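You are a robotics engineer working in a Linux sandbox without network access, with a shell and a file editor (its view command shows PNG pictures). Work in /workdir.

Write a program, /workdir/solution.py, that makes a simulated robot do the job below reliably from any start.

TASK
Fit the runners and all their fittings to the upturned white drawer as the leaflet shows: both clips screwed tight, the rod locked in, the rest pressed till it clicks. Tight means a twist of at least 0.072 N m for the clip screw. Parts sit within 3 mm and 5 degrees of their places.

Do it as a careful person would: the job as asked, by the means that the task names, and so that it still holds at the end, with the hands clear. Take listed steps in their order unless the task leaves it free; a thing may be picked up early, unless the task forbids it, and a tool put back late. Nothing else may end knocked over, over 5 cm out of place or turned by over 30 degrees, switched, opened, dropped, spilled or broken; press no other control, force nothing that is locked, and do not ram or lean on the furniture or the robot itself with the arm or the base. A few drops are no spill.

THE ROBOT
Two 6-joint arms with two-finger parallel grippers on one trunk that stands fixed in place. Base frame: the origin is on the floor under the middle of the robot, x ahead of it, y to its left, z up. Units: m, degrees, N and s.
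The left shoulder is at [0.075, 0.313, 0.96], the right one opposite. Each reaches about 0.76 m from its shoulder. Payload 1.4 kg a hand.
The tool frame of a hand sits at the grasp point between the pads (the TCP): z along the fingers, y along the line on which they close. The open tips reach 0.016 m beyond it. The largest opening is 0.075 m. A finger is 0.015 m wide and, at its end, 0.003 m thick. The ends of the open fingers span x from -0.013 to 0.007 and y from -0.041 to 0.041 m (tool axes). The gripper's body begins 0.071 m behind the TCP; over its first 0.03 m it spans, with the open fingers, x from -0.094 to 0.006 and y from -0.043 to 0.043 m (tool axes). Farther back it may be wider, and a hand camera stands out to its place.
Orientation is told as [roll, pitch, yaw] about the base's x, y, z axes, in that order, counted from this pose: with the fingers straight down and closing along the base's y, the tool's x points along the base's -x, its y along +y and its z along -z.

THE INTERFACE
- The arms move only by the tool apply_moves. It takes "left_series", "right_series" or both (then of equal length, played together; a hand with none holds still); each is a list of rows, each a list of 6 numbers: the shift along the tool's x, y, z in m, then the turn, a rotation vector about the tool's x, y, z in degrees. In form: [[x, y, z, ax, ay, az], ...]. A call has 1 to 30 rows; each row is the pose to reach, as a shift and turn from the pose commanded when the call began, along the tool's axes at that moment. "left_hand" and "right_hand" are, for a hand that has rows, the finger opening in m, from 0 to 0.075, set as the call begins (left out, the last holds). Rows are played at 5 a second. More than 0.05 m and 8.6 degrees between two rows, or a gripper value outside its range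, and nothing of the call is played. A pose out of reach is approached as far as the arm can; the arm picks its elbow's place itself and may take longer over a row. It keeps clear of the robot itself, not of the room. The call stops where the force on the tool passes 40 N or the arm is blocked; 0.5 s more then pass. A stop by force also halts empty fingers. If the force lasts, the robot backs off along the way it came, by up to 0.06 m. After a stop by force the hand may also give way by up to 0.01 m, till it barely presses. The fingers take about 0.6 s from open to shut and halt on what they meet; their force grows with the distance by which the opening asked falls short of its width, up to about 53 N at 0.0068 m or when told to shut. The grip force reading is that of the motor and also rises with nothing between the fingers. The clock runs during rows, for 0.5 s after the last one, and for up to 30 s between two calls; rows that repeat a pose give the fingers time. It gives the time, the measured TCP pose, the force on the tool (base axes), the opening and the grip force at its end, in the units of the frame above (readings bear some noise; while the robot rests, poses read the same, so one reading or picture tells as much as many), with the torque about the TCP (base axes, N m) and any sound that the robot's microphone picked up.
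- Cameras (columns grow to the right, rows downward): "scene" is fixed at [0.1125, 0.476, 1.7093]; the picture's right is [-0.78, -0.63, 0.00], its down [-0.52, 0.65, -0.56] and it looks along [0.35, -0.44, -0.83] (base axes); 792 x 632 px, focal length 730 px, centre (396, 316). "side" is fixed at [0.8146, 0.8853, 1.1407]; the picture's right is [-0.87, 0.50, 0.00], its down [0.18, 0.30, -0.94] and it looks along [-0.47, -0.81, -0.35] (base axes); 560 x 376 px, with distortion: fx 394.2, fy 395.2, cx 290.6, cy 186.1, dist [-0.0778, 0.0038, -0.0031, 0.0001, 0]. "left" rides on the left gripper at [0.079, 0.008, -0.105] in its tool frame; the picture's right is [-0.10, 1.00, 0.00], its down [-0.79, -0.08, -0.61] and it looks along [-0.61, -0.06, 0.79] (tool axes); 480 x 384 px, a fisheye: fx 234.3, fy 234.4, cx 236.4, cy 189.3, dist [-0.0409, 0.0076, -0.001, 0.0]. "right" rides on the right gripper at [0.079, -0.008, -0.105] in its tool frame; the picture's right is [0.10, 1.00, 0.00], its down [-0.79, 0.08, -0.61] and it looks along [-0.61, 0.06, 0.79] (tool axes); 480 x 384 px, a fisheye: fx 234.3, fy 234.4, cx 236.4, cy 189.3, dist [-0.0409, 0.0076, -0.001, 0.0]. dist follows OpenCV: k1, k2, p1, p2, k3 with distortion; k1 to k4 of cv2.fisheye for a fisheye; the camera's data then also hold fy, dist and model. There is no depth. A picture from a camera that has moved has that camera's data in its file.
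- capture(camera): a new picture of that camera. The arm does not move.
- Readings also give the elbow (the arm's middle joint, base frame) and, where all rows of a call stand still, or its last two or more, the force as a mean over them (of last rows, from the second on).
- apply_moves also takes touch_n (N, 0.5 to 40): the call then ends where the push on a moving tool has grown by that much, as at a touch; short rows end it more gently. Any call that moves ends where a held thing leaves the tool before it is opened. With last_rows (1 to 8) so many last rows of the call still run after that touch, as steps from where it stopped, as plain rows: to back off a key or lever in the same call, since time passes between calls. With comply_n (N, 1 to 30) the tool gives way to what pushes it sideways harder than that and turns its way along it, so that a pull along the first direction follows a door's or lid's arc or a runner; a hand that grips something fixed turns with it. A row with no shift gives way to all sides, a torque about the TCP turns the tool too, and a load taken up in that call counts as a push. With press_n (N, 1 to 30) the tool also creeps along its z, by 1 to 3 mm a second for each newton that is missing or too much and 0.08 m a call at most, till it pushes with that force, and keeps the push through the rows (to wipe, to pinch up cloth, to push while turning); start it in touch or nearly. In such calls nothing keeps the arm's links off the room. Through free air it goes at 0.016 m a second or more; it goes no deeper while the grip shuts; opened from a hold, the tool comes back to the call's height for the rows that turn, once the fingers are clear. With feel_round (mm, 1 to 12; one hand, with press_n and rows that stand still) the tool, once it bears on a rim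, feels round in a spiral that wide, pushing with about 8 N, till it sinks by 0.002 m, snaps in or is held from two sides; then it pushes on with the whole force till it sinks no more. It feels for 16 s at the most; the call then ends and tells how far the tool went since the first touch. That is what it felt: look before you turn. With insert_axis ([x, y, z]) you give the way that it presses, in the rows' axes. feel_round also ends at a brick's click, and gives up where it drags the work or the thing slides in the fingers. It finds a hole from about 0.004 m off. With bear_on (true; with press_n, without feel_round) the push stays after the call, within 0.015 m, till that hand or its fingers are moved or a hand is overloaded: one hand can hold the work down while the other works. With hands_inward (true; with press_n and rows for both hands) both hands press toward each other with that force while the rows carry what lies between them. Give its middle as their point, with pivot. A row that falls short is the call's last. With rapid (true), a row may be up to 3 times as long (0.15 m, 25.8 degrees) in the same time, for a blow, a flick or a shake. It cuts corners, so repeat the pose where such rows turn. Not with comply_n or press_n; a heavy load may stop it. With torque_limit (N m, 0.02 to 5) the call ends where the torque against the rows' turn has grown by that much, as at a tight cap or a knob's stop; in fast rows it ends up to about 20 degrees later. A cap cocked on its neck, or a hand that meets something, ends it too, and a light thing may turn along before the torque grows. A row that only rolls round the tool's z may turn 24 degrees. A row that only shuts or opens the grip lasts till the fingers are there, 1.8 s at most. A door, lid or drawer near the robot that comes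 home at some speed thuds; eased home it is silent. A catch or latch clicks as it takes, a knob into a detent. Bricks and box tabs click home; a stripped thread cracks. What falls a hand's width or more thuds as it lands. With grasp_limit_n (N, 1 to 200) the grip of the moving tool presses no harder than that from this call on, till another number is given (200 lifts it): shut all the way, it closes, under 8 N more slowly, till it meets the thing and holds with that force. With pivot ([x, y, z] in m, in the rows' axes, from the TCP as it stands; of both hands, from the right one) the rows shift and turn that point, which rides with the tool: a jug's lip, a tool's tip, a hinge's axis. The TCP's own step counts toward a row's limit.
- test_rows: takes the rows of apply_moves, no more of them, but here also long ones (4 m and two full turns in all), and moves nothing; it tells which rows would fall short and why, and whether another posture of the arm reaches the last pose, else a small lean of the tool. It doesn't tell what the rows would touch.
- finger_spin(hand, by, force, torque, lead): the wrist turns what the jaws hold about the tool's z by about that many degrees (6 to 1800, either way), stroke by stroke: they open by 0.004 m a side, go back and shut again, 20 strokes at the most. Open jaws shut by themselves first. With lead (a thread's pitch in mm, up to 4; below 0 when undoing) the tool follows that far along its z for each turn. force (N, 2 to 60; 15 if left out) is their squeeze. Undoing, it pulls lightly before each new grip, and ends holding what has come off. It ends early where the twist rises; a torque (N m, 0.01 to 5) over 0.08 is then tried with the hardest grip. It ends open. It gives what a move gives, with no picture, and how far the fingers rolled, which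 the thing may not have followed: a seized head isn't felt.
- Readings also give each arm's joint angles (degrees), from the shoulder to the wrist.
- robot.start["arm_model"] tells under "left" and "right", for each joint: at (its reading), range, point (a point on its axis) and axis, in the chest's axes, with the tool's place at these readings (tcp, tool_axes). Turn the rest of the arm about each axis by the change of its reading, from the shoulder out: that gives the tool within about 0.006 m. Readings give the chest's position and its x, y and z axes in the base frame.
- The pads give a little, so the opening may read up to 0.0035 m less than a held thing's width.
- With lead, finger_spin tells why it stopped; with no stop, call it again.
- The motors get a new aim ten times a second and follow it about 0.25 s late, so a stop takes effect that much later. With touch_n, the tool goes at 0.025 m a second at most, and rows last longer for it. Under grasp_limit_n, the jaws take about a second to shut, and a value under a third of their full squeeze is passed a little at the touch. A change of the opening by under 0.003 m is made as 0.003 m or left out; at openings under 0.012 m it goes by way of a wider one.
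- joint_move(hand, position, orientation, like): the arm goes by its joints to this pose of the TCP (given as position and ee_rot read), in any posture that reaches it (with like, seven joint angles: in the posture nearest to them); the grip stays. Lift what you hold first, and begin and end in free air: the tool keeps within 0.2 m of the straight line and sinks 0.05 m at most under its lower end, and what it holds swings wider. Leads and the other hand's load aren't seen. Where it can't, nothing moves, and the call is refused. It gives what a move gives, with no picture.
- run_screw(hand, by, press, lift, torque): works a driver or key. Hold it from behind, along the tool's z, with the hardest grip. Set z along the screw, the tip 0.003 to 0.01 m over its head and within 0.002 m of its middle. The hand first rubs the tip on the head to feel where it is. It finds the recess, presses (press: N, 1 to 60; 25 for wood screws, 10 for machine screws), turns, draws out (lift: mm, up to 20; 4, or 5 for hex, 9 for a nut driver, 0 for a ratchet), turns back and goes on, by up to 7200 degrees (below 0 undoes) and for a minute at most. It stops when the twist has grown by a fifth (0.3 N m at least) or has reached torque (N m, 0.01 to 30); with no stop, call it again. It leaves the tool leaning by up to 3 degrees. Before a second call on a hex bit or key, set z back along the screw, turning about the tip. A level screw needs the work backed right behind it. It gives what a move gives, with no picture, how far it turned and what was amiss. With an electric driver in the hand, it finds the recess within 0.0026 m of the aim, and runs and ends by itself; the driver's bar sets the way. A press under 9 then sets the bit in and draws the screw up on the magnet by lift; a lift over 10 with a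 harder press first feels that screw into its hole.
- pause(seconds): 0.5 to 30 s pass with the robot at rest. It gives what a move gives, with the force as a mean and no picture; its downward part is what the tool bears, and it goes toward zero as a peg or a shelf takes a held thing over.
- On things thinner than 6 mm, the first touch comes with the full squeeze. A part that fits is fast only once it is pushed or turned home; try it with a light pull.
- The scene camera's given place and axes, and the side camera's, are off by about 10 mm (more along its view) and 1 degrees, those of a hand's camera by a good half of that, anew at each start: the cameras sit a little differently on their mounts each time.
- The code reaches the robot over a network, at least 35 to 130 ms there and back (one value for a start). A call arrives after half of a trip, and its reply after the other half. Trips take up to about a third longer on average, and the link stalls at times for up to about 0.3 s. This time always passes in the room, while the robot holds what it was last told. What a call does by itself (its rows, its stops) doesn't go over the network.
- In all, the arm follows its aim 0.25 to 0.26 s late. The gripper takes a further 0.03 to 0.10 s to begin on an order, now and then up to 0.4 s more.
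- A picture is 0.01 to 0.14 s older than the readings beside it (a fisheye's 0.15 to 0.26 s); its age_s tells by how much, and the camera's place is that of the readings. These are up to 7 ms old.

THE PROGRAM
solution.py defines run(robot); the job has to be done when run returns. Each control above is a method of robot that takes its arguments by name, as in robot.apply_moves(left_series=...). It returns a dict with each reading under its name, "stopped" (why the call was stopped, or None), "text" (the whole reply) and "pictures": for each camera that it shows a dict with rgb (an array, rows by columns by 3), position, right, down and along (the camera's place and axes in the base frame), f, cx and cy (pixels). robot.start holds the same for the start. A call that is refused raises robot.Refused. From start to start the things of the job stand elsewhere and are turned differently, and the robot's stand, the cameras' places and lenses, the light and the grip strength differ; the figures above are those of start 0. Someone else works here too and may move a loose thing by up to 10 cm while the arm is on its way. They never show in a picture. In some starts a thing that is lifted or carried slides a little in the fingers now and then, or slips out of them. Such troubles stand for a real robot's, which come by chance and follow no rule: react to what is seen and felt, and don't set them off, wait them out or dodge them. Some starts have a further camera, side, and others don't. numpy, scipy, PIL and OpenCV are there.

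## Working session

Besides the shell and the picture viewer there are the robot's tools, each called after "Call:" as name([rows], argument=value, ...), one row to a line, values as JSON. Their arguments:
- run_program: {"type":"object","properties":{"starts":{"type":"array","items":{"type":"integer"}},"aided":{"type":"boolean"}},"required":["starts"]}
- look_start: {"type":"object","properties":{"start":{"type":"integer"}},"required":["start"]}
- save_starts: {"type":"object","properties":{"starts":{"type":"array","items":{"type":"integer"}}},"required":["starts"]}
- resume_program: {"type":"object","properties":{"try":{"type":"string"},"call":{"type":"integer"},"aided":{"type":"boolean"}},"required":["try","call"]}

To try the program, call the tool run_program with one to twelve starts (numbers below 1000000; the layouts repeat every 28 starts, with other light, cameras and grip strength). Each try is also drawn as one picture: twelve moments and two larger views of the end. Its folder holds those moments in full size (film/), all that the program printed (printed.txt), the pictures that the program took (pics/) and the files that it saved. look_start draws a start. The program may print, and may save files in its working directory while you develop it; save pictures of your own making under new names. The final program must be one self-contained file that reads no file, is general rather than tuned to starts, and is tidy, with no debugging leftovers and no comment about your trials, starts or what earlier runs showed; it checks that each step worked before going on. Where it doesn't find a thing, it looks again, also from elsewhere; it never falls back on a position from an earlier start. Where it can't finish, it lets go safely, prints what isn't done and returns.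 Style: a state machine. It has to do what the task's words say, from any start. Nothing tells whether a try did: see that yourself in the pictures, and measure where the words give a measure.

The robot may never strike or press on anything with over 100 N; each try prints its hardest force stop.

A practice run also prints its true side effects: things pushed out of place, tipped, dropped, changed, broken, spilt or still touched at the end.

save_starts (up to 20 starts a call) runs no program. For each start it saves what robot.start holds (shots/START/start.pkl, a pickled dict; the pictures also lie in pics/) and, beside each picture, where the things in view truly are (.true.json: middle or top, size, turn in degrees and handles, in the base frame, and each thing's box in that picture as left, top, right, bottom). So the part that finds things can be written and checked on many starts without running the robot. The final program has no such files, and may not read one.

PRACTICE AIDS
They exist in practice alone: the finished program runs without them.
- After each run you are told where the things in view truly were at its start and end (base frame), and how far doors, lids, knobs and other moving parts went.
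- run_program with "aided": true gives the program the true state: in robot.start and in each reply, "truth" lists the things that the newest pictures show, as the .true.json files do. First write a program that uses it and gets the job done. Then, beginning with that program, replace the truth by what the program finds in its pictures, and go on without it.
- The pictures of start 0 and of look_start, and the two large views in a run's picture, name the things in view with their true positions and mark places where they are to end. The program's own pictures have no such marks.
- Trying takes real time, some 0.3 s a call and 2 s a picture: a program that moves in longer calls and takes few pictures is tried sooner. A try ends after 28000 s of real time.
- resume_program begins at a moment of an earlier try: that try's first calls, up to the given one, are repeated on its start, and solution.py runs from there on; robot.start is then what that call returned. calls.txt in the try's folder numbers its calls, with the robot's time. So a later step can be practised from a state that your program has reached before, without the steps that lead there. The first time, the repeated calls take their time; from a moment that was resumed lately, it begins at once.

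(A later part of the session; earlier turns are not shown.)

```bash
cd /workdir && cat src/g_space.py src/d_models.py
```

```text
# ---------------------------------------------------------------- free space

MARGINS = (0.5, 1.5, 2.5, 4, 6, 9, 13, 18)
HEADROOM = (0.3, 0.7, 1.0, 1.2, 4, 8, 12, 17)
BALLS = (21, 35, 47)
CORNER, CELLS = vec(-0.48, -0.68), (940, 1360)
TRAVEL = 5


def hand_points():
    """Points on a hand's skin in mm, with the finger that carries each and how much extra room it wants."""
    rows = []
    profile = np.array(FINGER)[::-1]
    for z in (TIP / MM, 8, 5, 2, -1, -4, -8, -13, -18, -24, -30, -37, -45, -53, -62, -71):
        near, far, a, b, c, d = (np.interp(z, profile[:, 0], profile[:, k]) for k in range(1, 7))
        zone = int(z < -6) + int(z < -32)
        for s in np.linspace(0, 1, 2 + int((near - far) / (7, 10, 20)[zone])):
            skin = [c + s * (d - c)] + [a + s * (b - a)] * (s in (0, 1))
            rows += [[near + s * (far - near), side * y, z, side, zone] for y in skin for side in (1, -1)]
    rows += [[x, y, z, 0, 2] for x in (-94, -69, -44, -19, 6) for y in (-43, 0, 43) for z in (-71, -86, -101) if y or x in (-94, 6)]
    rows += [[-88, 0, -115, 0, 2], [10, 0, -114, 0, 3], [35, 0, -114, 0, 3], [58, 0, -114, 0, 3]]
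    return np.array(sorted(rows, key=lambda row: row[4]), np.float32)


SKIN = hand_points()
TIP_SKIN = int((SKIN[:, 4] == 0).sum())


def skin_at(R, p, opening, rows=SKIN):
    points = (rows[:, :3] * MM) @ R.transpose(0, 2, 1).astype(np.float32) + p[:, None].astype(np.float32)
    return points + rows[:, 3:4] * (R[:, :, 1] * (np.asarray(opening) / 2).reshape(-1, 1)).astype(np.float32)[:, None]


def paint_heights(heights, bodies):
    for body in bodies:
        for s in body.shape.solids:
            if s.flat:
                continue
            V = apply(body.T, s.V)
            low = np.clip(np.floor((V[:, :2].min(0) - CORNER) / MM), 0, CELLS).astype(int)
            high = np.clip(np.ceil((V[:, :2].max(0) - CORNER) / MM), 0, CELLS).astype(int)
            x, y = (CORNER[k] + (np.arange(low[k], high[k]) + 0.5) * MM for k in (0, 1))
            top, bottom = np.full((len(x), len(y)), 1.0), np.full((len(x), len(y)), -1.0)
            for n, d in zip(s.N @ body.T[:3, :3].T, s.D):
                level = -(d - n @ body.T[:3, 3] + n[0] * x[:, None] + n[1] * y) / (n[2] if abs(n[2]) > 1e-5 else 1e-5)
                top, bottom = (np.minimum(top, level), bottom) if n[2] > -1e-5 else (top, np.maximum(bottom, level))
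            window = heights[low[0]:high[0], low[1]:high[1]]
            np.maximum(window, np.where(top >= bottom, top * 1e4, -1000).astype(np.int16), out=window)
    return heights


def ground_heights():
    """The table with the leaflets behind the board and the room's sides, in tenths of a mm."""
    x, y = np.meshgrid(*[CORNER[k] / MM + np.arange(CELLS[k]) + 0.5 for k in (0, 1)], indexing='ij')
    heights = np.where(x > -196, 0.0, -100.0)
    behind = x - np.where(y > -5, 285, 232)
    heights = np.where(behind > 0, np.minimum(1.74 * behind, 270), heights)
    heights[(y > 640) & (x > -196)] = 100
    heights[y < -585] = 600
    return (heights * 10).astype(np.int16)


def disk(radius):
    s = np.arange(-int(radius + 0.5), int(radius + 0.5) + 1)
    return (np.hypot(s[:, None], s) <= radius + 0.5).astype(np.uint8)


class Space:
    """Height maps of what stands on the table, grown by several margins."""

    def __init__(self, ground, bodies):
        self.heights = grown = paint_heights(ground.copy(), bodies)
        self.fine = np.empty((len(MARGINS), *CELLS), np.int16)
        reached = 0
        for k, (margin, headroom) in enumerate(zip(MARGINS, HEADROOM)):
            grown, reached = cv2.dilate(grown, disk(int(margin + 0.5) - reached)), int(margin + 0.5)
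            self.fine[k] = grown + int(10 * headroom)
        small = cv2.dilate(self.heights, np.ones((4, 4), np.uint8), anchor=(0, 0))[::4, ::4]
        self.coarse = np.array([np.max([cv2.dilate(small, disk(s * r / 4)) + int(10 * r * math.sqrt(1 - max(s - 0.2, 0) ** 2))
                                        for s in (0.3, 0.55, 0.8, 1.0)], 0) for r in BALLS])

    @staticmethod
    def cells(points, size=1):
        i, j = (np.clip(((points[..., k] - CORNER[k]) * (1000 / size)).astype(np.int32), 0, CELLS[k] // size - 1) for k in (0, 1))
        return i * (CELLS[1] // size) + j

    def height(self, points, level=None):
        return (self.heights if level is None else self.fine[level]).ravel()[self.cells(np.asarray(points))] * 1e-4

    def levels(self, points, zones, most):
        """For each set of points, how many of the margins it keeps: 0 means that it strikes something."""
        cells, z = self.cells(points) + zones * self.heights.size, points[..., 2] * 1e4
        kept, alive = np.zeros(len(points), int), np.arange(len(points))
        for level in range(most):
            at = np.minimum(cells[alive] + level * self.heights.size, cells[alive] % self.heights.size + self.fine[1:].size)
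            alive = alive[(z[alive] > self.fine.ravel()[at]).all(1)]
            kept[alive] += 1
        return kept

    def clearance(self, hand, R, p, q, opening, most=4, spare=0.0):
        """The number of margins that the hand keeps at each of these poses."""
        opening = np.broadcast_to(opening, len(p))
        centres, sizes = balls_at(hand, R, p, q), np.array([0, 1, 1, 2, 2, 2])
        over = centres[..., 2] - self.coarse.ravel()[self.cells(centres, 4) + sizes * self.coarse[0].size] * 1e-4
        kept = np.where(over.min(1) > spare, most, 0)
        for rows in (SKIN[:TIP_SKIN], SKIN[TIP_SKIN:]):
            alive = np.flatnonzero(kept)
            for i in np.array_split(alive, 1 + len(alive) // 2000):
                kept[i] = np.minimum(kept[i], self.levels(skin_at(R[i], p[i], opening[i], rows), rows[:, 4].astype(np.int32), most))
        return kept

    def sight(self, eyes, point):
        """Whether the point can be seen from each of these places."""
        s = np.r_[np.arange(0.004, 0.04, 0.004), np.arange(0.04, 0.2, 0.01)]
        ways = (eyes - point) / np.linalg.norm(eyes - point, axis=1, keepdims=True)
        line = point + ways[:, None] * s[:, None]
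        return (line[..., 2] > self.height(line)).all(1)


def stack(poses):
    poses = np.asarray(poses)
    return poses[:, :3, :3], poses[:, :3, 3]


def route(arm, space, goal, load=None):
    """Joint angles to pass on the way to the joint angles goal, clear of everything; load is points in the tool frame."""
    hand, start = arm.hand, arm.q

    def raised(q, height, back):
        T = forward(hand, q)
        inward = unit((shoulder(hand) - T[:3, 3]) * vec(1, 1, 0))
        return np.clip(solve(hand, shifted(T, height * EZ + back * inward)), FLOOR + 0.06, HIGH - 0.06)

    def kept(stops):
        path = np.vstack([np.linspace(a, b, 2 + int(np.abs(b - a).max() / 0.03)) for a, b in zip(stops, stops[1:])])
        R, p = arm.calibration.true_many(path)
        levels = space.clearance(hand, R, p, path, arm.opening, TRAVEL + 1, 0.006)
        if load is not None:
            levels = np.minimum(levels, space.levels(load @ R.transpose(0, 2, 1) + p[:, None], 0, TRAVEL + 1))
        ends = [np.linalg.norm(p - p[k], axis=1) + 0.15 * np.abs(path - path[k]).max(1) for k in (0, -1)]
        wanted = np.minimum(np.minimum(levels[0] + ends[0] // 0.02, levels[-1] + ends[1] // 0.02), TRAVEL + 1)
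        room = room_of(hand, path)
        cramped = np.maximum(min(room[0], room[-1], 2.0) - 0.5 - room, 0).sum()
        overboard = 0 if load is None else np.maximum(min(p[0, 0], p[-1, 0], -0.15) - 0.012 - p[:, 0], 0).sum() / 0.05
        floor = np.minimum(np.minimum(p[0, 2] + 0.3 * ends[0], p[-1, 2] + 0.3 * ends[1]) - 0.008, 0.065)
        skimming = np.maximum(floor - p[:, 2], 0).sum() / 0.03
        return float(np.sum(np.maximum(wanted - levels, 0) ** 2 * (1 + 3 * (levels < 2))) + cramped + overboard + skimming)

    plans = [[start, goal]]
    low = [forward(hand, q)[2, 3] - TABLE_HEIGHT for q in (start, goal)]
    for top in (0.06, 0.1, 0.14, 0.18, 0.22, 0.27):
        for back in (0.0, 0.05, -0.06, -0.12):
            lifts = [[raised(q, h, back * (h > 0.03)) for h in sorted({min(top - z, 0.03), top - z}) if h > 0]
                     for q, z in zip((start, goal), low)]
            plans.append([start] + lifts[0] + lifts[1][::-1] + [goal])
    for top in (0.2, 0.27):
        lifts = [raised(q, max(top - z, 0), 0) for q, z in zip((start, goal), low)]
        plans.append([start, lifts[0], arm.rest, lifts[1], goal])
    faults = []
    for plan in plans:
        faults.append(kept(plan))
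        if faults[-1] == 0:
            break
    return plans[int(np.argmin(faults))][1:], min(faults)


def attitudes(leans, step):
    """Tool orientations: every lean in every direction, with every roll."""
    turns = [turn(EZ, a) @ turn(EY, -lean) @ turn(EZ, roll - a) @ DOWN for lean in leans
             for a in np.arange(0, 360, 360 / max(1, round(360 * math.sin(math.radians(lean)) / step)))
             for roll in np.arange(-180, 180, step)]
    return np.array(turns)


VIEW_ATTITUDES = attitudes((0, 15, 30, 45, 60), 20)
VIEW_RAYS = np.array([[0, -0.15, 1], [0, -0.5, 1], [0.45, -0.25, 1], [-0.45, -0.25, 1], [0, 0.1, 1]])


def viewpoint(arm, space, point, distance, others=(), steep=1.0):
    """Joint angles from which the hand's camera sees the point well, and from another side than the others did."""
    rays = VIEW_RAYS / np.linalg.norm(VIEW_RAYS, axis=1, keepdims=True)
    spots = np.vstack([apply(arm.mount, rays * distance * s) for s in (1, 1.25, 1.6, 2.1)])
    R = np.repeat(VIEW_ATTITUDES, len(spots), 0)
    p = point - (VIEW_ATTITUDES @ spots.T).transpose(0, 2, 1).reshape(-1, 3)
    q, room = arm.calibration.joints_many(R, p)
    eyes = p + R @ arm.mount[:3, 3]
    far = np.linalg.norm(eyes - point, axis=1)
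    ways = (eyes - point) / far[:, None]
    cost = 3 * np.log(far / distance) + steep * 3 * (1 - ways[:, 2]) + 0.5 * np.abs(q - arm.q).max(1) \
        + np.tile([0, 0.2, 0.3, 0.3, 0.3], len(p) // len(rays))
    for eye in others:
        cost += 4 * np.exp(-(np.degrees(np.arccos(np.clip(ways @ unit(eye - point), -1, 1))) / 32) ** 2)
    for shunned in arm.shunned:
        cost += 8 * np.exp(-((q - shunned) ** 2).sum(1) / 0.3)
    tips = p[:, 2] + TIP * R[:, 2, 2] - 0.04 * np.abs(R[:, 2, 1])
    order = np.flatnonzero((room > 4) & (tips > max(point[2] + 0.022, 0.036)))
    order = order[np.argsort(cost[order])][:1500]
    if not len(order):
        return None
    free = space.clearance(arm.hand, R[order], p[order], q[order], WIDEST, TRAVEL + 3, 0.012) > TRAVEL + 2
    hidden = sum(~space.sight(eyes[order], point + d * EZ) for d in (0.0, 0.006, 0.014))
    total = cost[order] + hidden + 100 * ~free
    return q[order[total.argmin()]] if total.min() < 50 else None

# ---------------------------------------------------------------- the job's things, in mm
# The board frame has its origin on the table under the middle of the board, with x away from the robot.
# A part's frame has its origin on the face that bears when the part is home, with z up and x as the board's.

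TABLE_HEIGHT = 0.72
BOARD_TOP, FLOOR_TOP = 18, 85
CLIP_AT, RUNNER_AT = vec(-88, 72, FLOOR_TOP), vec(5, 114, FLOOR_TOP)
CLIP_TOP, RUNNER_TOP = CLIP_AT + vec(0, 0, 12), RUNNER_AT + vec(0, 0, 22)
CLIP_PEGS, RUNNER_PEGS = [(-4, -17), (-18, 18)], [(-85, 4), (75, 4)]


def clip_solids(side):
    return [box('black', -11, 26, -26, 26, 0, 12), box('black', -26, -11, -9, 26, 0, 12),
            round_hole('deep', -12, 0, 2.4, 12), round_hole('deep', 12, 12, 3.1, 12),
            slot_hole('deep', 14, -14, 14.8, 5.7, 12)] + [peg('black', x, y, 2.8, -6, 0, sides=12) for x, y in CLIP_PEGS]


def screw_solids(side):
    return [lathe('steel', 0, 0, [(4.5, 0), (4.5, 3), (3.6, 4)], sides=16), peg('steel', 0, 0, 2, -18, 0, sides=12)]


def wheel_solids(side):
    return [peg('grey', 0, 0, 10.8, 0, 9.8), peg('grey', 0, 0, 2.8, -7, 0, sides=12)]


def lever_solids(side):
    return [soft_box('red', -21, 21, -7, 7, 0, 9.7, 1.2), soft_box('red', 13, 21, -7, 7, 6, 17.6, 1.2),
            box('red', -6, 8, -2.5, 2.5, -7, 0)]


def runner_solids(side):
    holes = [round_hole('deep', -100, 0, 3.2, 21.8), slot_hole('deep', 0, 0, 30.8, 5.8, 21.8),
             slot_hole('deep', 94, 0, 14.6, 5.8, 21.8)]
    lugs = [box('steel', x - 15, x + 15, 11, 13, 21.8, 37.5) for x in (-59, 59)]
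    return [box('steel', -117, 117, -13, 13, 0, 21.8)] + holes + lugs \
        + [peg('steel', x, y, 2.8, -6, 0, sides=12) for x, y in RUNNER_PEGS]


def damper_solids(side):
    return [soft_box('blue', -26, 26, -8, 8, 0, 15.7, 1.5), box('blue', -21, 9, -2.5, 2.5, -6, 0),
            peg('steel', 0, 8, 1.7, -42, -26, 0, 10), box('ivory', -47, -42, -4.8, 4.8, 2.5, 13.5)]


def buffer_solids(side):
    return [lathe('black', 0, 0, [(7.8, 0), (7.8, 11), (7, 13), (5, 14)]), peg('black', 0, 0, 2.8, -7, 0, sides=12)]


def bearing_solids(side):
    paint = 'ivory' if side > 0 else 'black'
    return [box(paint, -13.8, -4.6, -10.8, 10.8, 0, 21.6), box(paint, 4.6, 13.8, -10.8, 10.8, 0, 21.6),
            box(paint, -4.6, 4.6, -10.8, 10.8, 0, 7.5), box(paint, -7, 7, -2.5, 2.5, -6, 0)]


def rod_solids(side):
    return [peg('steel', 0, 0, 4.1, -124, 124, 0, 12)] + [peg('grey', 0, 0, 9.6, x - 4, x + 4, 0, 16) for x in (-97, 97)]


def lock_solids(side):
    return [soft_box('orange', -14, 14, -11, 11, 0, 8.6, 1), box('orange', -4, 4, -10, 10, -5, 0)]


class Kind:
    """A kind of part, as it lies on the left side: its places, what it goes into, how deep, how high it is let go, its weight."""

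    def __init__(self, name, solids, slot, seat, host, depth, folds, stands=0, weight=0.0):
        self.name, self.solids, self.slot, self.seat, self.weight = name, solids, slot, seat, weight
        self.host, self.depth, self.folds, self.stands = host, depth * MM, folds, stands * MM


ROUND = 0
KINDS = {k.name: k for k in (
    Kind('clip', clip_solids, vec(-115, 285, BOARD_TOP), CLIP_AT, 'drawer', 6, 1),
    Kind('screw', screw_solids, vec(-135, 345, BOARD_TOP + 8), CLIP_TOP + vec(-12, 0, 0), 'clip', 18, ROUND, 5),
    Kind('wheel', wheel_solids, vec(-80, 345, BOARD_TOP), CLIP_TOP + vec(12, 12, 0), 'clip', 7, ROUND),
    Kind('lever', lever_solids, vec(-31, 285, BOARD_TOP), CLIP_TOP + vec(13, -14, 0), 'clip', 7, 1),
    Kind('runner', runner_solids, vec(0, 212, BOARD_TOP), RUNNER_AT, 'drawer', 6, 1, weight=1.3),
    Kind('damper', damper_solids, vec(76, 275, BOARD_TOP), RUNNER_TOP + vec(6, 0, 0), 'runner', 6, 1),
    Kind('buffer', buffer_solids, vec(-25, 345, BOARD_TOP), RUNNER_TOP + vec(-100, 0, 0), 'runner', 7, ROUND),
    Kind('bearing', bearing_solids, vec(40, 330, BOARD_TOP), RUNNER_TOP + vec(94, 0, 0), 'runner', 6, 2),
    Kind('rod', rod_solids, vec(0, 395, 36), RUNNER_TOP * vec(1, 0, 1) + vec(94, 0, 12), 'bearing', 14, 2, weight=0.8),
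    Kind('lock', lock_solids, vec(105, 330, BOARD_TOP), RUNNER_TOP + vec(94, 0, 22), 'bearing', 5, 2))}


def both_sides(solids):
    return solids + mirrored(solids, -1)


def table_solids():
    return [box('table', -195.5, 520, -605, 590, -30, 0)]


def board_solids():
    top = BOARD_TOP
    stops = [box('block', 96, 137.5, 140.5, 152.5, top, 29.5), box('block', -132, -102, 155.7, 167.7, top, 29.5),
             box('block', -145.5, -133.7, 130, 167.7, top, 29.5)]
    slots = [slot_hole('pit', 105, 330, 8.6, 20, top), slot_hole('pit', -30, 285, 14.8, 5.8, top),
             slot_hole('pit', 70, 275, 30.8, 5.8, top), slot_hole('pit', 40, 330, 14.8, 5.8, top),
             round_hole('pit', -80, 345, 3.1, top), round_hole('pit', -25, 345, 3.1, top), round_hole('pit', -135, 345, 2.3, top)]
    slots += [round_hole('pit', x - 115, y + 285, 3.1, top) for x, y in CLIP_PEGS]
    slots += [round_hole('pit', x, y + 212, 3.1, top) for x, y in RUNNER_PEGS]
    cradle = [box('block', x - 5, x + 5, 395 + a, 395 + b, top, 37.5) for x in (-60, 60) for a, b in ((4.6, 10), (-10, -4.6))]
    return [box('board', -175, 175, -430, 430, 0, top)] + both_sides(stops + slots) + cradle


def driver_solids():
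    y, z = -395, 33
    rails = [box('block', -105, 100, y + a, y + a + 5, BOARD_TOP, 25) for a in (-23, 18)]
    return rails + [peg('yellow', y, z, 15, -108, -92, 0, 12), lathe('black', y, z, [(17, -92), (17, -55), (13, -25)], 0, 12),
                    peg('yellow', y, z, 13, -25, -2, 0, 12), peg('steel', y, z, 3, -2, 100, 0, 8)]


def drawer_solids():
    holes = [round_hole('bore', *(CLIP_AT[:2] + at), 3.1, FLOOR_TOP) for at in CLIP_PEGS]
    holes += [round_hole('bore', *(RUNNER_AT[:2] + at), 3.1, FLOOR_TOP) for at in RUNNER_PEGS]
    half = [box('white', -115, 125, 127.8, 140, BOARD_TOP, 98), round_hole('bore', -100, 72, 2.3, FLOOR_TOP)] + holes
    return [box('white', -115, 125, -127.8, 127.8, BOARD_TOP, FLOOR_TOP), box('white', 112.6, 125, -96.2, 96.2, FLOOR_TOP, 98),
            box('walnut', -132.8, -114.9, -154.8, 154.8, BOARD_TOP, 110)] + both_sides(half)


# ---------------------------------------------------------------- the gripper, in mm and in its tool frame

FINGER = [(9.6, 6.8, -3.9, 0, 0, 2.5, 3.4), (8.2, 6.5, -5.4, 0, 0, 3.1, 3.8), (-4.3, 6.7, -16.5, 0.6, 0, 5.2, 5.7),
          (-17.3, 6.9, -28.9, 1.5, 0.9, 7.5, 8.2), (-33.7, 7.1, -43.1, 2.7, 1.8, 14.1, 14.9),
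          (-46.7, 7, -58, 3.4, 3.4, 19.7, 20.6), (-55.9, 7.6, -80.4, 5.6, 4.9, 22.8, 24.5), (-67.6, 8.2, -92, 7.5, 6, 24.6, 24.6)]
LONG_FINGER = FINGER[:-1] + [(-74.4, 4, -73, 7.5, 8.9, 25.4, 22.3)]
TIP, WIDEST = 10.9 * MM, 0.075


def finger_solids(profile, x0, x1):
    """A finger whose pad lies in the plane y = 0, and its slide."""
    rings = [[[near, a, z], [far, b, z], [near, c, z], [far, d, z]] for z, near, far, a, b, c, d in profile]
    return [('hand', np.array(upper + lower, float)) for upper, lower in zip(rings, rings[1:])] + [box('hand', x0, x1, -35, 20, -77, -69.5)]


def palm_solids():
    return [box('hand', -84, 0, -36.9, 36.9, -91.3, -75.9), peg('hand', -44, 0, 28.8, -165, -91.5, sides=12)]


class Gripper:
    """The bodies of a hand and the place where its camera is meant to sit."""

    def __init__(self, hand):
        self.side = side = SIGN[hand]
        self.fingers = [Shape(mirrored(finger_solids(LONG_FINGER, -33.4, 7.7), side), 2),
                        Shape(mirrored(finger_solids(FINGER, -93.7, -46.3), -side), 2)]
        self.palm = Shape(palm_solids(), 3)
        along = unit(vec(-0.6085, -0.06 * side, 0.7914))
        right = unit(np.cross(along, EZ))
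        self.camera = pose(np.c_[right, np.cross(along, right), along], (0.0798, 0.0078 * side, -0.11))

    def bodies(self, opening, T=np.eye(4)):
        half = self.side * opening / 2
        return [Body(self.fingers[0], T @ pose(None, (0, half, 0))), Body(self.fingers[1], T @ pose(None, (0, -half, 0))),
                Body(self.palm, T)]
```

```bash
cd /workdir && cat src/f_scene.py src/i_find.py; cat tools/fake.py
```

```text
# ---------------------------------------------------------------- what is known of the scene

class Part:
    """One part: where it belongs, where it is (T) and in what state: slot, loose, lost, held, set (in its holes) or home."""

    def __init__(self, kind, hand):
        self.kind, self.hand, self.side = kind, hand, SIGN[hand]
        self.name = kind.name if kind.name == 'rod' else f'{hand} {kind.name}'
        self.shape = Shape(mirrored(kind.solids(self.side), self.side), 3 if kind.name in ('runner', 'rod') else 1.5)
        flip = vec(1, self.side, 1) * MM
        self.slot = pose(None, kind.slot * flip)
        self.seat = pose(turn(EZ, 90) if kind.name == 'rod' else None, kind.seat * flip)
        self.T, self.state = self.slot, 'slot'
        self.axis = EX if kind.name == 'rod' else EZ if kind.folds == ROUND else None
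        spins = [np.eye(3)] if self.axis is None else [turn(self.axis, a) for a in range(0, 360, 15)]
        self.twins = np.array([turn(EZ, a) @ R for a in (0, 180)[:max(kind.folds, 1)] for R in spins])
        self.hull = self.shape.V[ConvexHull(self.shape.V).vertices]
        self.balance = np.average([s.V.mean(0) for s in self.shape.solids], 0, [ConvexHull(s.V).volume for s in self.shape.solids])
        self.rests, self.grips = self._rests(), None
        self.pegs = vec(0, 0, 0) if kind.name == 'rod' else self.shape.V[self.shape.V[:, 2] < -MM].mean(0) * vec(1, 1, 0)
        self.hint, self.doubted, self.failed, self.tries, self.touched = None, None, [], 0, False

    def _rests(self):
        """The part's downward directions when it lies on a flat top, each with the tilt that it then survives."""
        V = self.hull
        if self.axis is not None:
            V = V[np.abs(V[:, 1]) < 0.01 * MM]
            V = np.vstack([V + 0.05 * EY, V - 0.05 * EY])
        hull, rests = ConvexHull(V), []
        for e in hull.equations:
            height = -(e[:3] @ self.balance + e[3])
            if any(between(e[:3], d) < 2 for down, _ in rests for d in self.twins @ down) or height > 0.04:
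                continue
            flat = (V[np.abs(V @ e[:3] + e[3]) < 0.05 * MM] - self.balance) @ facing(e[:3]).T
            margin = math.degrees(math.atan2(-ConvexHull(flat[:, :2]).equations[:, 2].max(), height))
            if margin > 2:
                rests.append((e[:3], margin))
        return rests

    def body(self, T=None):
        return Body(self.shape, self.T if T is None else T, self.name)

    def nearest(self, T, goal):
        """Of the poses that look the same as T, the one nearest to goal."""
        R = max(T[:3, :3] @ self.twins, key=lambda R: np.sum(R * goal[:3, :3]))
        if self.axis is not None:
            R = R @ exp3(self.axis * (log3(R.T @ goal[:3, :3]) @ self.axis))
        return pose(R, T[:3, 3])

    def apart(self, A, B):
        """How far the part's farthest point moves from one pose to the other."""
        return float(np.linalg.norm(apply(self.nearest(A, B), self.hull) - apply(B, self.hull), axis=1).max())


def facing(down):
    """The least turn that makes this direction point down."""
    axis = np.cross(down, -EZ)
    return turn(axis if norm(axis) > 1e-6 else EY, between(down, -EZ))


class Scene:
    def __init__(self):
        self.table = Body(Shape(table_solids(), 20), np.eye(4), 'table')
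        self.board = Body(Shape(board_solids(), 4), np.eye(4), 'board')
        self.driver = Body(Shape(driver_solids(), 10), np.eye(4), 'driver')
        self.drawer = Body(Shape(drawer_solids(), 3), np.eye(4), 'drawer')
        self.parts = [Part(kind, hand) for kind in KINDS.values() for hand in SIGN if (kind.name, hand) != ('rod', 'right')]

    def part(self, kind, hand):
        return next(p for p in self.parts if p.kind.name == kind and p.hand == hand)

    def bodies(self, *states, without=None):
        return [p.body() for p in self.parts if p.state in states and p is not without]

    def landmarks(self, without=None):
        return [self.board, self.drawer] + self.bodies('slot', 'home', without=without)

    def surroundings(self, without=None):
        return [self.table, self.driver] + self.bodies('loose', 'set', without=without)

    def locate(self, view, covariance, without=None, start=None):
        """Corrects a view's pose by the board and what is fixed on it; covariance is about the camera's place."""
        moving, fixed, eye = self.landmarks(without), self.surroundings(without), view.T[:3, 3]
        prior = np.linalg.inv(covariance)

        def merit(fit):
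            x = offset_of(fit.M, eye)
            return fit.score - min(0.012 * x @ prior @ x, 0.15 if fit.count > 300 else 1.0)

        spread = view.focal[0] * (math.sqrt(np.trace(covariance[3:, 3:])) + math.sqrt(np.trace(covariance[:3, :3])) / 0.2)
        fits = [Fit([view], moving, fixed, eye, prior, start, (5, 3.5, 2.5, 1.5))]
        if merit(fits[0]) < 0.55 or spread > 10 and start is None:
            for start in best_swings(view, moving, fixed, min(max(2 * spread, 10), 36), (-4, -2, 0, 2, 4) if spread > 12 else (0,), 3):
                fits.append(Fit([view], moving, fixed, eye, prior, start, (10, 8, 6, 4, 2.5, 1.5)))
                if merit(fits[-1]) > 0.6:
                    break
        best = max(fits, key=merit)
        return best, merit(best)


def about(covariance, old, new):
    """The covariance of a shift and turn about one point, told about another."""
    A = np.eye(6)
    A[:3, 3:] = np.cross(np.eye(3), new - old).T
    return A @ covariance @ A.T


def look(arm, scene, without=None, load=None):
    """A picture from the hand whose pose is found from the scene; the arm learns from it. load is a body in the tool frame."""
    view, tool = arm.view(), arm.pose()
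    fingers = view.own
    view.own = fingers + ([] if load is None else [load.moved(inv(arm.mount))])
    eye = view.T[:3, 3]
    doubt = 4 * about(arm.calibration.doubt(arm.q), tool[:3, 3], eye)
    start = search_board(view, scene, np.eye(4), 0.09, 8)[1] if arm.calibration.last is None else None
    fit, view.score = scene.locate(view, doubt, without, start)
    if view.score > 0.4 and fit.count > 60:
        view.T = inv(fit.M) @ view.T
        tool = view.T @ inv(arm.mount)
        arm.calibration.learn(arm.q, arm.lag(), tool, *(about(C, eye, tool[:3, 3]) for C in (doubt, fit.covariance)))
    view.tool, view.own = tool, fingers
    return view


def search_board(view, scene, middle, reach, swing):
    """The score and the pose of the board that fits the view best, within this reach and swing of a pose."""
    bodies = [scene.board, scene.drawer]
    edges = Edges(view, [b.moved(middle) for b in bodies], [scene.table.moved(middle)] + view.riders(), 150)
    if len(edges) < 20:
        return 0.0, middle
    steps = np.linspace(-reach, reach, 41 if reach < 0.1 else 61)
    shifts = np.array([[x, y, 0] for x in steps for y in steps])
    places, totals = [], []
    for yaw in np.linspace(-swing, swing, 2 * round(swing / 3) + 1):
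        M = nudge(np.r_[0, 0, 0, 0, 0, math.radians(yaw)], middle[:3, 3])
        P, _, normal = edges.place(M)
        pixels = view.project((P[:, None] + shifts).reshape(-1, 3))
        pure = edges.response(pixels.reshape(len(P), -1, 2), normal, 2.5)[1] * view.inside(pixels).reshape(len(P), -1)
        totals.append(edges.weight @ (pure ** 2 / (pure ** 2 + 2.0 ** 2)))
        places += [shifted(M @ middle, shift) for shift in shifts]
    found = []
    for i in np.argsort(-np.concatenate(totals))[:200]:
        if len(found) < 4 and all(gap(places[i], T)[0] > 0.1 * reach + 0.005 for _, T, _ in found):
            fit = Fit([view], [b.moved(places[i]) for b in bodies], [], places[i][:3, 3], stiffness(0.02, 2),
                      None, (14, 10, 8, 6, 4, 2.5, 1.5))
            found.append((fit.score * (fit.count > 150), places[i], fit.M @ places[i]))
    return max(found, key=lambda f: f[0])[::2]


def find_board(pictures, scene):
    """The board's pose in the base frame from the first picture that shows it, or None."""
    for camera in ('scene', 'side', 'left', 'right'):
        if camera in pictures:
            view = View(pictures[camera])
            score, T = search_board(view, scene, pose(None, (0.45, 0, TABLE_HEIGHT)), 0.24, 18)
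            if score > 0.35:
                eye = view.T[:3, 3]
                ray = T[:3, 3] - eye
                return pose(turn(EZ, math.degrees(math.atan2(T[1, 0], T[0, 0]))), eye + ray * (TABLE_HEIGHT - eye[2]) / ray[2])
    return None


# ---------------------------------------------------------------- finding parts

WOOD, NEUTRAL, RED, ORANGE, BLUE = range(5)
WOODEN = ('table', 'board', 'block', 'walnut', 'pit')
FAMILY = np.array([WOOD if name in WOODEN else {'red': RED, 'orange': ORANGE, 'blue': BLUE}.get(name, NEUTRAL) for name in PAINTS])
TINTS = {'board': (0, 0, 0), 'table': (-0.2, -0.26, -0.26), 'white': (0.17, 0.3, 0.54)}
LIGHTNESS = {'black': -1.05, 'steel': -0.2, 'grey': -0.25, 'ivory': 0.1}


def main_paint(part):
    return part.shape.solids[0].paint


def colours_of(view, bodies):
    """Each pixel's colour family and lightness, judged against the wood and the drawer in the same picture."""
    if view.colours is None:
        logs = np.log(cv2.GaussianBlur(view.rgb, (0, 0), 0.7) + 3)
        y, x = np.mgrid[4:view.height:8, 4:view.width:8].reshape(2, -1)
        rays = view.rays(np.c_[x, y])
        depth, _, _, paint, _ = cast(view.T[:3, 3], rays, bodies)
        paint[~view.inside(np.c_[x, y]) | ~on_table(view.T[:3, 3] + rays * np.minimum(depth, 9)[:, None])] = 0
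        known = [logs[y, x][paint == PAINT[name]] - tint for name, tint in TINTS.items()]
        known = np.vstack(known) if sum(map(len, known)) > 10 else np.log(COLOURS[[PAINT['board']]])
        logs -= np.median(known - known[:, 1:2], 0) + np.median(known[:, 1])
        red, blue = logs[..., 0] - logs[..., 1], logs[..., 2] - logs[..., 1]
        cool, light = blue - red, logs[..., 1]
        rules = [(red > 0.26) & (blue < -0.55 * red) & (cool < np.interp(light, (-1.8, -0.8), (-1.3, -0.55))), (red > 0.5), cool > 0.75,
                 cool > np.interp(light, (-1.9, -1.5, -1.15, -0.5), (-0.25, -0.12, 0.02, 0.16))]
        view.colours = np.select(rules, [ORANGE, RED, BLUE, NEUTRAL], WOOD).astype(np.uint8), light
    return view.colours


def on_table(points):
    """Whether points lie where nothing but the table and the job's things is to be seen."""
    x, y = points[:, 0], points[:, 1]
    behind = np.where(y > 0, 0.283, 0.235) + 0.2 * (np.abs(y) > 0.54)
    return (points[:, 2] > -0.001) & (x > -0.1945) & (x < behind) & (y > -0.6) & (y < 0.58)


class Patch:
    """The pixels of a view round a place: what is known to lie there, and where something else shows."""

    def __init__(self, view, scene, part=None, centre=None, radius=None):
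        bodies = scene.landmarks(part) + scene.surroundings(part) + view.riders()
        family, light = colours_of(view, bodies)
        self.view, self.eye = view, view.T[:3, 3]
        low, high = vec(0, 0), vec(view.width, view.height)
        if centre is not None:
            middle, reach = view.project(centre)[0], 1.15 * view.focal[0] * radius / max(norm(centre - self.eye), 0.05) + 3
            low, high = np.clip(middle - reach, low, high - 4), np.clip(middle + reach, low + 4, high)
        window = np.s_[int(low[1]):int(high[1]), int(low[0]):int(high[0])]
        y, x = np.mgrid[window]
        self.size, self.pixels = x.shape, np.c_[x.ravel(), y.ravel()].astype(float)
        self.rays = view.rays(self.pixels)
        self.depth, _, _, paint, normal = cast(self.eye, self.rays, bodies)
        self.behind = self.eye + self.rays * np.minimum(self.depth, 9)[:, None]
        fair = view.inside(self.pixels) & on_table(self.behind) & self._shrunk(self.depth > 0.095, 4)
        wood = self._shrunk(fair & (FAMILY[paint] == WOOD) & (paint > 0))
        white = self._shrunk(fair & (paint == PAINT['white']) & (normal[:, 2] > 0.9))
        self.rgb, self.light, shows = view.rgb[window], light[window].ravel(), family[window].ravel()
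        dark = self.light < (np.median(self.light[white]) if white.any() else 0) - 0.45
        self.plain = wood | white
        self.shows = np.where(wood | white & ((shows != NEUTRAL) | dark), shows, WOOD)
        self.shows[white & (shows == WOOD) & dark] = NEUTRAL
        self.family = shows

    def _shrunk(self, mask, by=2):
        return cv2.erode(mask.reshape(self.size).astype(np.uint8), disk(by)).ravel() > 0

    def blobs(self, family):
        """The connected areas of one colour family, as lists of pixel numbers."""
        mask = cv2.morphologyEx((self.shows == family).reshape(self.size).astype(np.uint8), cv2.MORPH_OPEN, disk(0.9))
        count, labels = cv2.connectedComponents(cv2.dilate(mask, disk(1.4)))
        labels = (labels * mask).ravel()
        at = np.flatnonzero(labels)
        return [at[labels[at] == k] for k in range(1, count)]

    def filled(self, mask):
        """The mask with those pixels of its blurred rim that are more like its inside than like what lies round it."""
        def mean(where):
            weight = where.reshape(self.size).astype(np.float32)
            share = cv2.GaussianBlur(weight, (0, 0), 2.0)[..., None] + 1e-6
            return cv2.GaussianBlur(self.rgb * weight[..., None], (0, 0), 2.0) / share

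        rim = ~self._shrunk(~mask, 2)
        inside, outside = (((self.rgb - mean(where)) ** 2).sum(2).ravel() for where in (mask, ~rim))
        return mask | rim & self.plain & (inside < outside)

    def drawn(self, body):
        """The pixels in which the body would show, and the colour family of each."""
        depth, _, _, paint, _ = cast(self.eye, self.rays, [body])
        return depth < self.depth + 0.001, FAMILY[paint]

    def cover(self, body):
        """How many of the body's pixels lie before a plain background, and how many of those have its colours."""
        drawn, family = self.drawn(body)
        drawn &= self.plain
        return vec(drawn.sum(), (self.shows == family)[drawn].sum())


class Spot:
    """A place where a picture shows something that isn't accounted for."""

    def __init__(self, patch, pixels, family):
        behind = patch.behind[pixels]
        ray = unit(patch.rays[pixels].mean(0))
        self.ground = float(np.percentile(behind[:, 2], 30))
        far = (self.ground + 0.007 - patch.eye[2]) / min(ray[2], -0.05)
        self.place, self.family, self.far = patch.eye + far * ray, family, far
        self.area = len(pixels) * (far / patch.view.focal[0]) ** 2
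        self.light = float(np.median(patch.light[pixels]))
        self.girth = math.sqrt(np.linalg.eigvalsh(np.cov(patch.pixels[pixels].T))[0] + 0.1) * 4 * far / patch.view.focal[0]

    def unlike(self, part):
        """How badly the spot's size and shade suit the part."""
        paint = main_paint(part)
        if FAMILY[paint] != self.family:
            return math.inf
        size = math.log(self.area / (0.22 * ConvexHull(part.hull).area))
< truncated lines 283-336 >
...               mask[b] = b is first or (spread < self.part.shape.radius and len(b) > 8)
            mask = patch.filled(mask)
            patch.shows[mask] = FAMILY[main_paint(self.part)]
        return mask

    def _tangents(self):
        """Planes through the cameras that touch the outline, and whether the part surely ends there."""
        normals, offsets, sure, grounds = [], [], [], []
        for patch, mask in zip(self.patches, self.masks):
            if mask.sum() < 20:
                continue
            px, ground = patch.pixels[mask], np.percentile(patch.behind[mask, 2], 20)
            hidden = (~patch.plain | (patch.behind[:, 2] > ground + 0.003)) & ~mask
            hidden = cv2.dilate(hidden.reshape(patch.size).astype(np.uint8), disk(2)).ravel()[mask] > 0
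            grounds.append(ground)
            for a in np.arange(16) * math.pi / 8:
                u = vec(math.cos(a), math.sin(a))
                i = (px @ u).argmax()
                edge = px[i] + 0.5 * u
                rays = patch.view.rays(np.array([edge, edge + vec(-u[1], u[0])]))
                normals.append(unit(np.cross(rays[1], rays[0])))
                offsets.append(normals[-1] @ patch.eye)
                sure.append(not hidden[i])
        return np.array(normals), np.array(offsets), np.array(sure), min(grounds)

    def _guesses(self):
        part, family = self.part, FAMILY[main_paint(self.part)]
        N, D, sure, ground = self._tangents()
        V = np.vstack([s.V for s in part.shape.solids if FAMILY[s.paint] == family])
        V = V[ConvexHull(V).vertices].astype(np.float32)
        R, rests = orientations(part)
        reach = np.vstack([((N @ some).astype(np.float32) @ V.T).max(2) for some in np.array_split(R, 1 + len(R) // 500)])
        A, b = np.vstack([N, EZ]), np.c_[D - reach, ground - (R[:, 2] @ part.hull.T).min(1)]
        weight = np.r_[np.where(sure, 1, 0.02), 6.0]
        p = b * weight @ A @ np.linalg.inv(A.T @ (A * weight[:, None]))
        miss = (p @ A.T - b) / MM
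        miss[:, :-1] = np.where(sure, miss[:, :-1], np.minimum(miss[:, :-1], 0))
        cost = np.log1p((miss / 0.8) ** 2).mean(1)
        corners = part.hull[::1 + len(part.hull) // 24] @ R.transpose(0, 2, 1) + p[:, None]
        cost += 0.5 * (corners[..., 2] < self.space.height(corners) - 0.003).mean(1)
        guesses = []
        for wanted, more in [(rests == k, 1) for k, rest in enumerate(part.rests) if rest[1] > 9] + [(rests >= 0, 4), (rests < 0, 6)]:
            count = len(guesses) + more
            for i in np.flatnonzero(wanted)[np.argsort(cost[wanted])][:400]:
                T = pose(R[i], p[i])
                if len(guesses) < count and all(angle(part.nearest(T, G)[:3, :3].T @ G[:3, :3]) > 22 for G, _ in guesses):
                    guesses.append((T, part.rests[rests[i]][1] if rests[i] >= 0 else 0))
        return guesses

    def polished(self, T, steadiness):
        """A guess moved on to the pictures' edges, with its score; steadiness is the tilt that its rest survives, if it has one."""
        part, flat = self.part, steadiness > 0
        prior = stiffness((0.0015, 0.0015, 0.0004), (1.5, 1.5, 8)) if flat else stiffness((0.0015, 0.0015, 0.001), 8)
        body = part.body(T)
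        fit = Fit(self.views, [body], self.fixed, body.centre(), prior, None, (4, 2.5, 1.5), 150)
        T = fit.M @ T
        both = either = 0
        for patch, mask in zip(self.patches, self.masks):
            drawn, family = patch.drawn(part.body(T))
            drawn &= patch.plain
            both += (drawn & (patch.shows == family)).sum()
            either += (drawn | mask).sum()
        overlap = both / max(either, 1)
        corners = apply(T, part.hull)
        lowest = (corners[:, 2] - self.space.height(corners)).min()
        leans = self.space.height(corners, 2).max() > corners[:, 2].min() + 0.005
        unlikely = np.interp(steadiness, (5, 15), (0.06, 0)) if flat else 0.045 if leans else 0.1
        return 0.6 * overlap + 0.4 * fit.score - unlikely - 0.02 * min(max(abs(lowest) / MM - 1.5, 0), 2), T, overlap, fit.score, flat
"""Dry run of solution.py on a crude kinematic stand-in.  usage: fake.py start"""
import sys,os,pickle,json,time
START=int(sys.argv[1]);d=f'/workdir/fake/f_start{START}';os.makedirs(d,exist_ok=True);os.chdir(d)
exec(compile(open('/workdir/solution.py').read(),'solution.py','exec'))
class Fake:
    class Refused(Exception): pass
    def __init__(s):
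        rng=s.rng=np.random.default_rng(START);c,L=pickle.load(open('/workdir/v/loose.pkl','rb'))[START%28]
        s.board=pose(None,c);s.scene=sc=Scene();s.ground=ground_heights();s.t=0;s.spin={h:0 for h in SIGN}
        L=list(L)
        for k in('bearing','lock'):
            if rng.random()<0.45: L.append((k,vec(190,-rng.uniform(80,400),0) if rng.random()<0.5 else vec(rng.uniform(-150,150),-445,0),dict(tilt=90 if k=='bearing' else 0)))
        for k,q,t in L:
            p=sc.part(k,'left' if q[1]>0 else 'right');p.state='lost';sp=Space(s.ground,sc.landmarks()+sc.surroundings()[1:])
            rests=[r for r in p.rests if r[1]>8];down=min(rests,key=lambda r:abs(between(r[0],-EZ)-t['tilt'])+rng.uniform(0,3))[0]
            R=turn(EZ,rng.uniform(0,360) if k!='runner' else 90)@facing(down);T=pose(R,q*MM*vec(1,1,0)-R@p.shape.centre*vec(1,1,0)-EZ*(R[2]@p.hull.T).min())
            out=EX*np.sign(q[0]) if abs(q[1])<432 else EY*np.sign(q[1])
            for i in range(40):
                P=apply(T,p.shape.points)
                if (P[:,2]-sp.height(P,0)).min()>-0.001: break
                T=shifted(T,out*MM)
            p.T,p.state=T,'loose'
        s.cal={h:Calibration(h,s.board) for h in SIGN};s.G={h:Gripper(h) for h in SIGN}
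        for c in s.cal.values(): c.x[6:12]=rng.normal(size=6)*np.radians([.3,.5,.5,2,1,1])
        s.cmd={h:pose(DOWN,(0.25,0.46*SIGN[h],0.993)) for h in SIGN};s.q={h:solve(h,s.cmd[h]) for h in SIGN};s.w={h:0.075 for h in SIGN};s.held={h:None for h in SIGN};s.f=0
        s.start=s.reply();s.start['pictures']={h:s.picture(h) for h in SIGN};s.start['pictures']['scene']=s.picture('scene');s.start['truth']=s.truth()
    def truth(s):
        return [dict(name=(p.hand+' ')*(p.kind.name=='runner')+NAMES[p.kind.name],centre=p.body().centre()*vec(1,1,1)+s.board[:3,3]+0*EZ,yaw=0,tilt=round(between(p.T[:3,2],EZ))) for p in s.scene.parts]
    def tool(s,h): return s.cal[h].true(s.q[h])
    def reply(s,**more):
        r=dict(stopped=None,t=s.t,text='',**more)
        for h in SIGN:
            T=forward(h,s.q[h]);r[h+'_position']=T[:3,3];r[h+'_ee_rot']=Rotation.from_matrix(T[:3,:3]@DOWN.T).as_euler('xyz',degrees=True)
            r[h+'_ft_force']=[0,0,s.f];r[h+'_moment']=[0,0,0.06+0.13*(s.spin[h]>2200)];r[h+'_grip_width']=s.w[h];r[h+'_grasp_force']=0
        return r
    def picture(s,h):
        if h=='scene':
            P=dict(f=730,cx=396,cy=316,rgb=np.zeros((632,792,3)));ax=np.array([[-.78,-.63,0],[-.52,.65,-.56],[.35,-.44,-.83]]).T;told_T=pose(Rotation.from_matrix(ax).as_matrix(),(.1125,.476,1.7093));T=inv(s.board)@told_T
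        else:
            P=dict(f=234.3,fy=234.4,cx=236.4,cy=189.3,dist=[-.0409,.0076,-.001,0],model='fisheye',rgb=np.zeros((384,480,3)));told_T=forward(h,s.q[h])@s.G[h].camera;T=s.tool(h)@s.G[h].camera
        P.update(position=told_T[:3,3],right=told_T[:3,0],down=told_T[:3,1],along=told_T[:3,2]);v=View(P);v.T=T
        y,x=np.mgrid[:v.height,:v.width].reshape(2,-1);sc=s.scene
        B=[sc.table,sc.board,sc.drawer,sc.driver]+[p.body() for p in sc.parts]+([] if h=='scene' else s.G[h].bodies(s.w[h],s.tool(h)))
        _,_,_,paint,n=cast(T[:3,3],v.rays(np.c_[x,y]),B);im=(shade(paint,n)*(1+0.08*n[:,:1]+0.04*n[:,1:2])).reshape(v.height,v.width,3).astype(np.float32)
        P['rgb']=np.clip(cv2.GaussianBlur(im,(0,0),0.8)+s.rng.normal(size=im.shape)*1.5,0,255).astype(np.uint8);return P
    def capture(s,camera):
        s.t+=2;return dict(pictures={camera:s.picture(camera)},truth=s.truth())
    def sunk(s,h,q,sp):
        p,H=s.held[h];T=s.cal[h].true(q)@H
        for home in(p.seat,p.slot):
            N=p.nearest(home,T)
            if norm(apply(T,p.pegs)[:2]-apply(N,p.pegs)[:2])<0.0012+0.002*(p.kind.name=='rod') and gap(N,T)[1]<9: return N[2,3]+(p.kind.stands if home is p.seat and s.spin[h]==0 else 0)-T[2,3],T,home is p.seat
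        P=apply(T,p.hull);return (sp.height(P)-P[:,2]).max(),T,False
    def apply_moves(s,**k):
        heard=stop=None
        for h in SIGN:
            rows=k.get(h+'_series')
            if not rows: continue
            assert len(rows)<=30;lim=3 if k.get('rapid') else 1;prev=np.eye(4)
            for r in rows:
                S=pose(exp3(np.radians(r[3:])),r[:3]);a,b=gap(prev,S);prev=S
                if a>0.05*lim or b>8.6*lim: raise s.Refused('row')
            o=k.get(h+'_hand');T=s.tool(h)
            if o is not None and s.held[h] and o>s.w[h]:
                p,H=s.held[h];s.held[h]=None;N=p.nearest(p.seat,p.T)
                if p.apart(p.T,N)<0.007: p.T,p.state=raised(N,p.kind.stands*(s.spin[h]<2200)),'home'
                else:
                    down=min((d for d0,m in p.rests if m>8 for d in p.twins@d0),key=lambda d:between(p.T[:3,:3]@d,-EZ));R=facing(p.T[:3,:3]@down)@p.T[:3,:3];c=apply(p.T,p.balance);p.state='lost'
                    z=Space(s.ground,s.scene.landmarks()).height(c);p.T,p.state=pose(R,(c-R@p.balance)*vec(1,1,0)+EZ*(z-(R[2]@p.hull.T).min())),'loose'
            if o is not None and not s.held[h]:
                if o<0.002:
                    for p in s.scene.parts:
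                        H=inv(T)@p.T;P=apply(H,np.vstack([p.shape.points,p.shape.V]));near=(P[:,2]<TIP)&(P[:,0]<0.0065)&(P[:,0]>-0.004+P[:,2]-TIP)&(np.abs(P[:,1])<s.w[h]/2+0.002)
                        c=apply(H,p.balance)
                        if near.sum()>1 or norm(c-GRIP_POINT)<0.02 or p.kind.name in('runner','clip') and norm(c-GRIP_POINT)<0.04:
                            if p.grips is None: p.grips=Grips.of(p)
                            g=p.grips;best=max(((np.sum(g.R*(tw.T@inv(H)[:3,:3]),(1,2))-200*np.linalg.norm(g.p-tw.T@inv(H)[:3,3],axis=1),tw) for tw in p.twins),key=lambda x:x[0].max());i=best[0].argmax()
                            H=Job.squared(H@pose(best[1]),inv(pose(g.R[i],g.p[i])));s.held[h]=(p,H);p.state='held';o=g.width[i]-0.001;break
                s.w[h]=o
            before=s.tool(h);s.cmd[h]=s.cmd[h]@prev;s.q[h]=qc=solve(h,s.cmd[h]);s.t+=0.2*len(rows)+0.6;s.f=0
            if qc[2]<FORE_BEND+0.2: print('OUT OF REACH at',s.t)
            if s.held[h]:
                p,H=s.held[h];p.state='held';sp=Space(s.ground,s.scene.landmarks()+s.scene.surroundings()[1:])
                for i in range(4):
                    pen,T,seat=s.sunk(h,s.q[h],sp)
                    if pen<=0 and s.f==0: break
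                    w=jacobian(h,s.q[h]).T@np.r_[EZ,np.cross(apply(T,p.pegs)-s.tool(h)[:3,3],EZ)];s.f=max(s.f+pen/(w@(w/SPRING)),0);s.q[h]=qc+s.f*w/SPRING
                p.T=s.tool(h)@H
                if seat and s.f>12 and p.kind.name not in('clip','screw') and not getattr(p,'snapped',0): heard='snap';p.snapped=1
                if p.kind.name=='screw' and k.get('torque_limit'):
                    s.spin[h]+=600
                    if s.spin[h]>2200: stop='torque'
                elif p.kind.name=='screw' and s.spin[h]>2200: s.q[h]=s.q[h]-np.eye(6)[5]*0.017
        r=s.reply(heard=heard,truth=s.truth());r['stopped']=stop
        return r
F=Fake();_tb=true_board;true_board=lambda r:F.board
run(F);print(START,[(p.name,p.state) for p in F.scene.parts if p.state not in('home',)])
```

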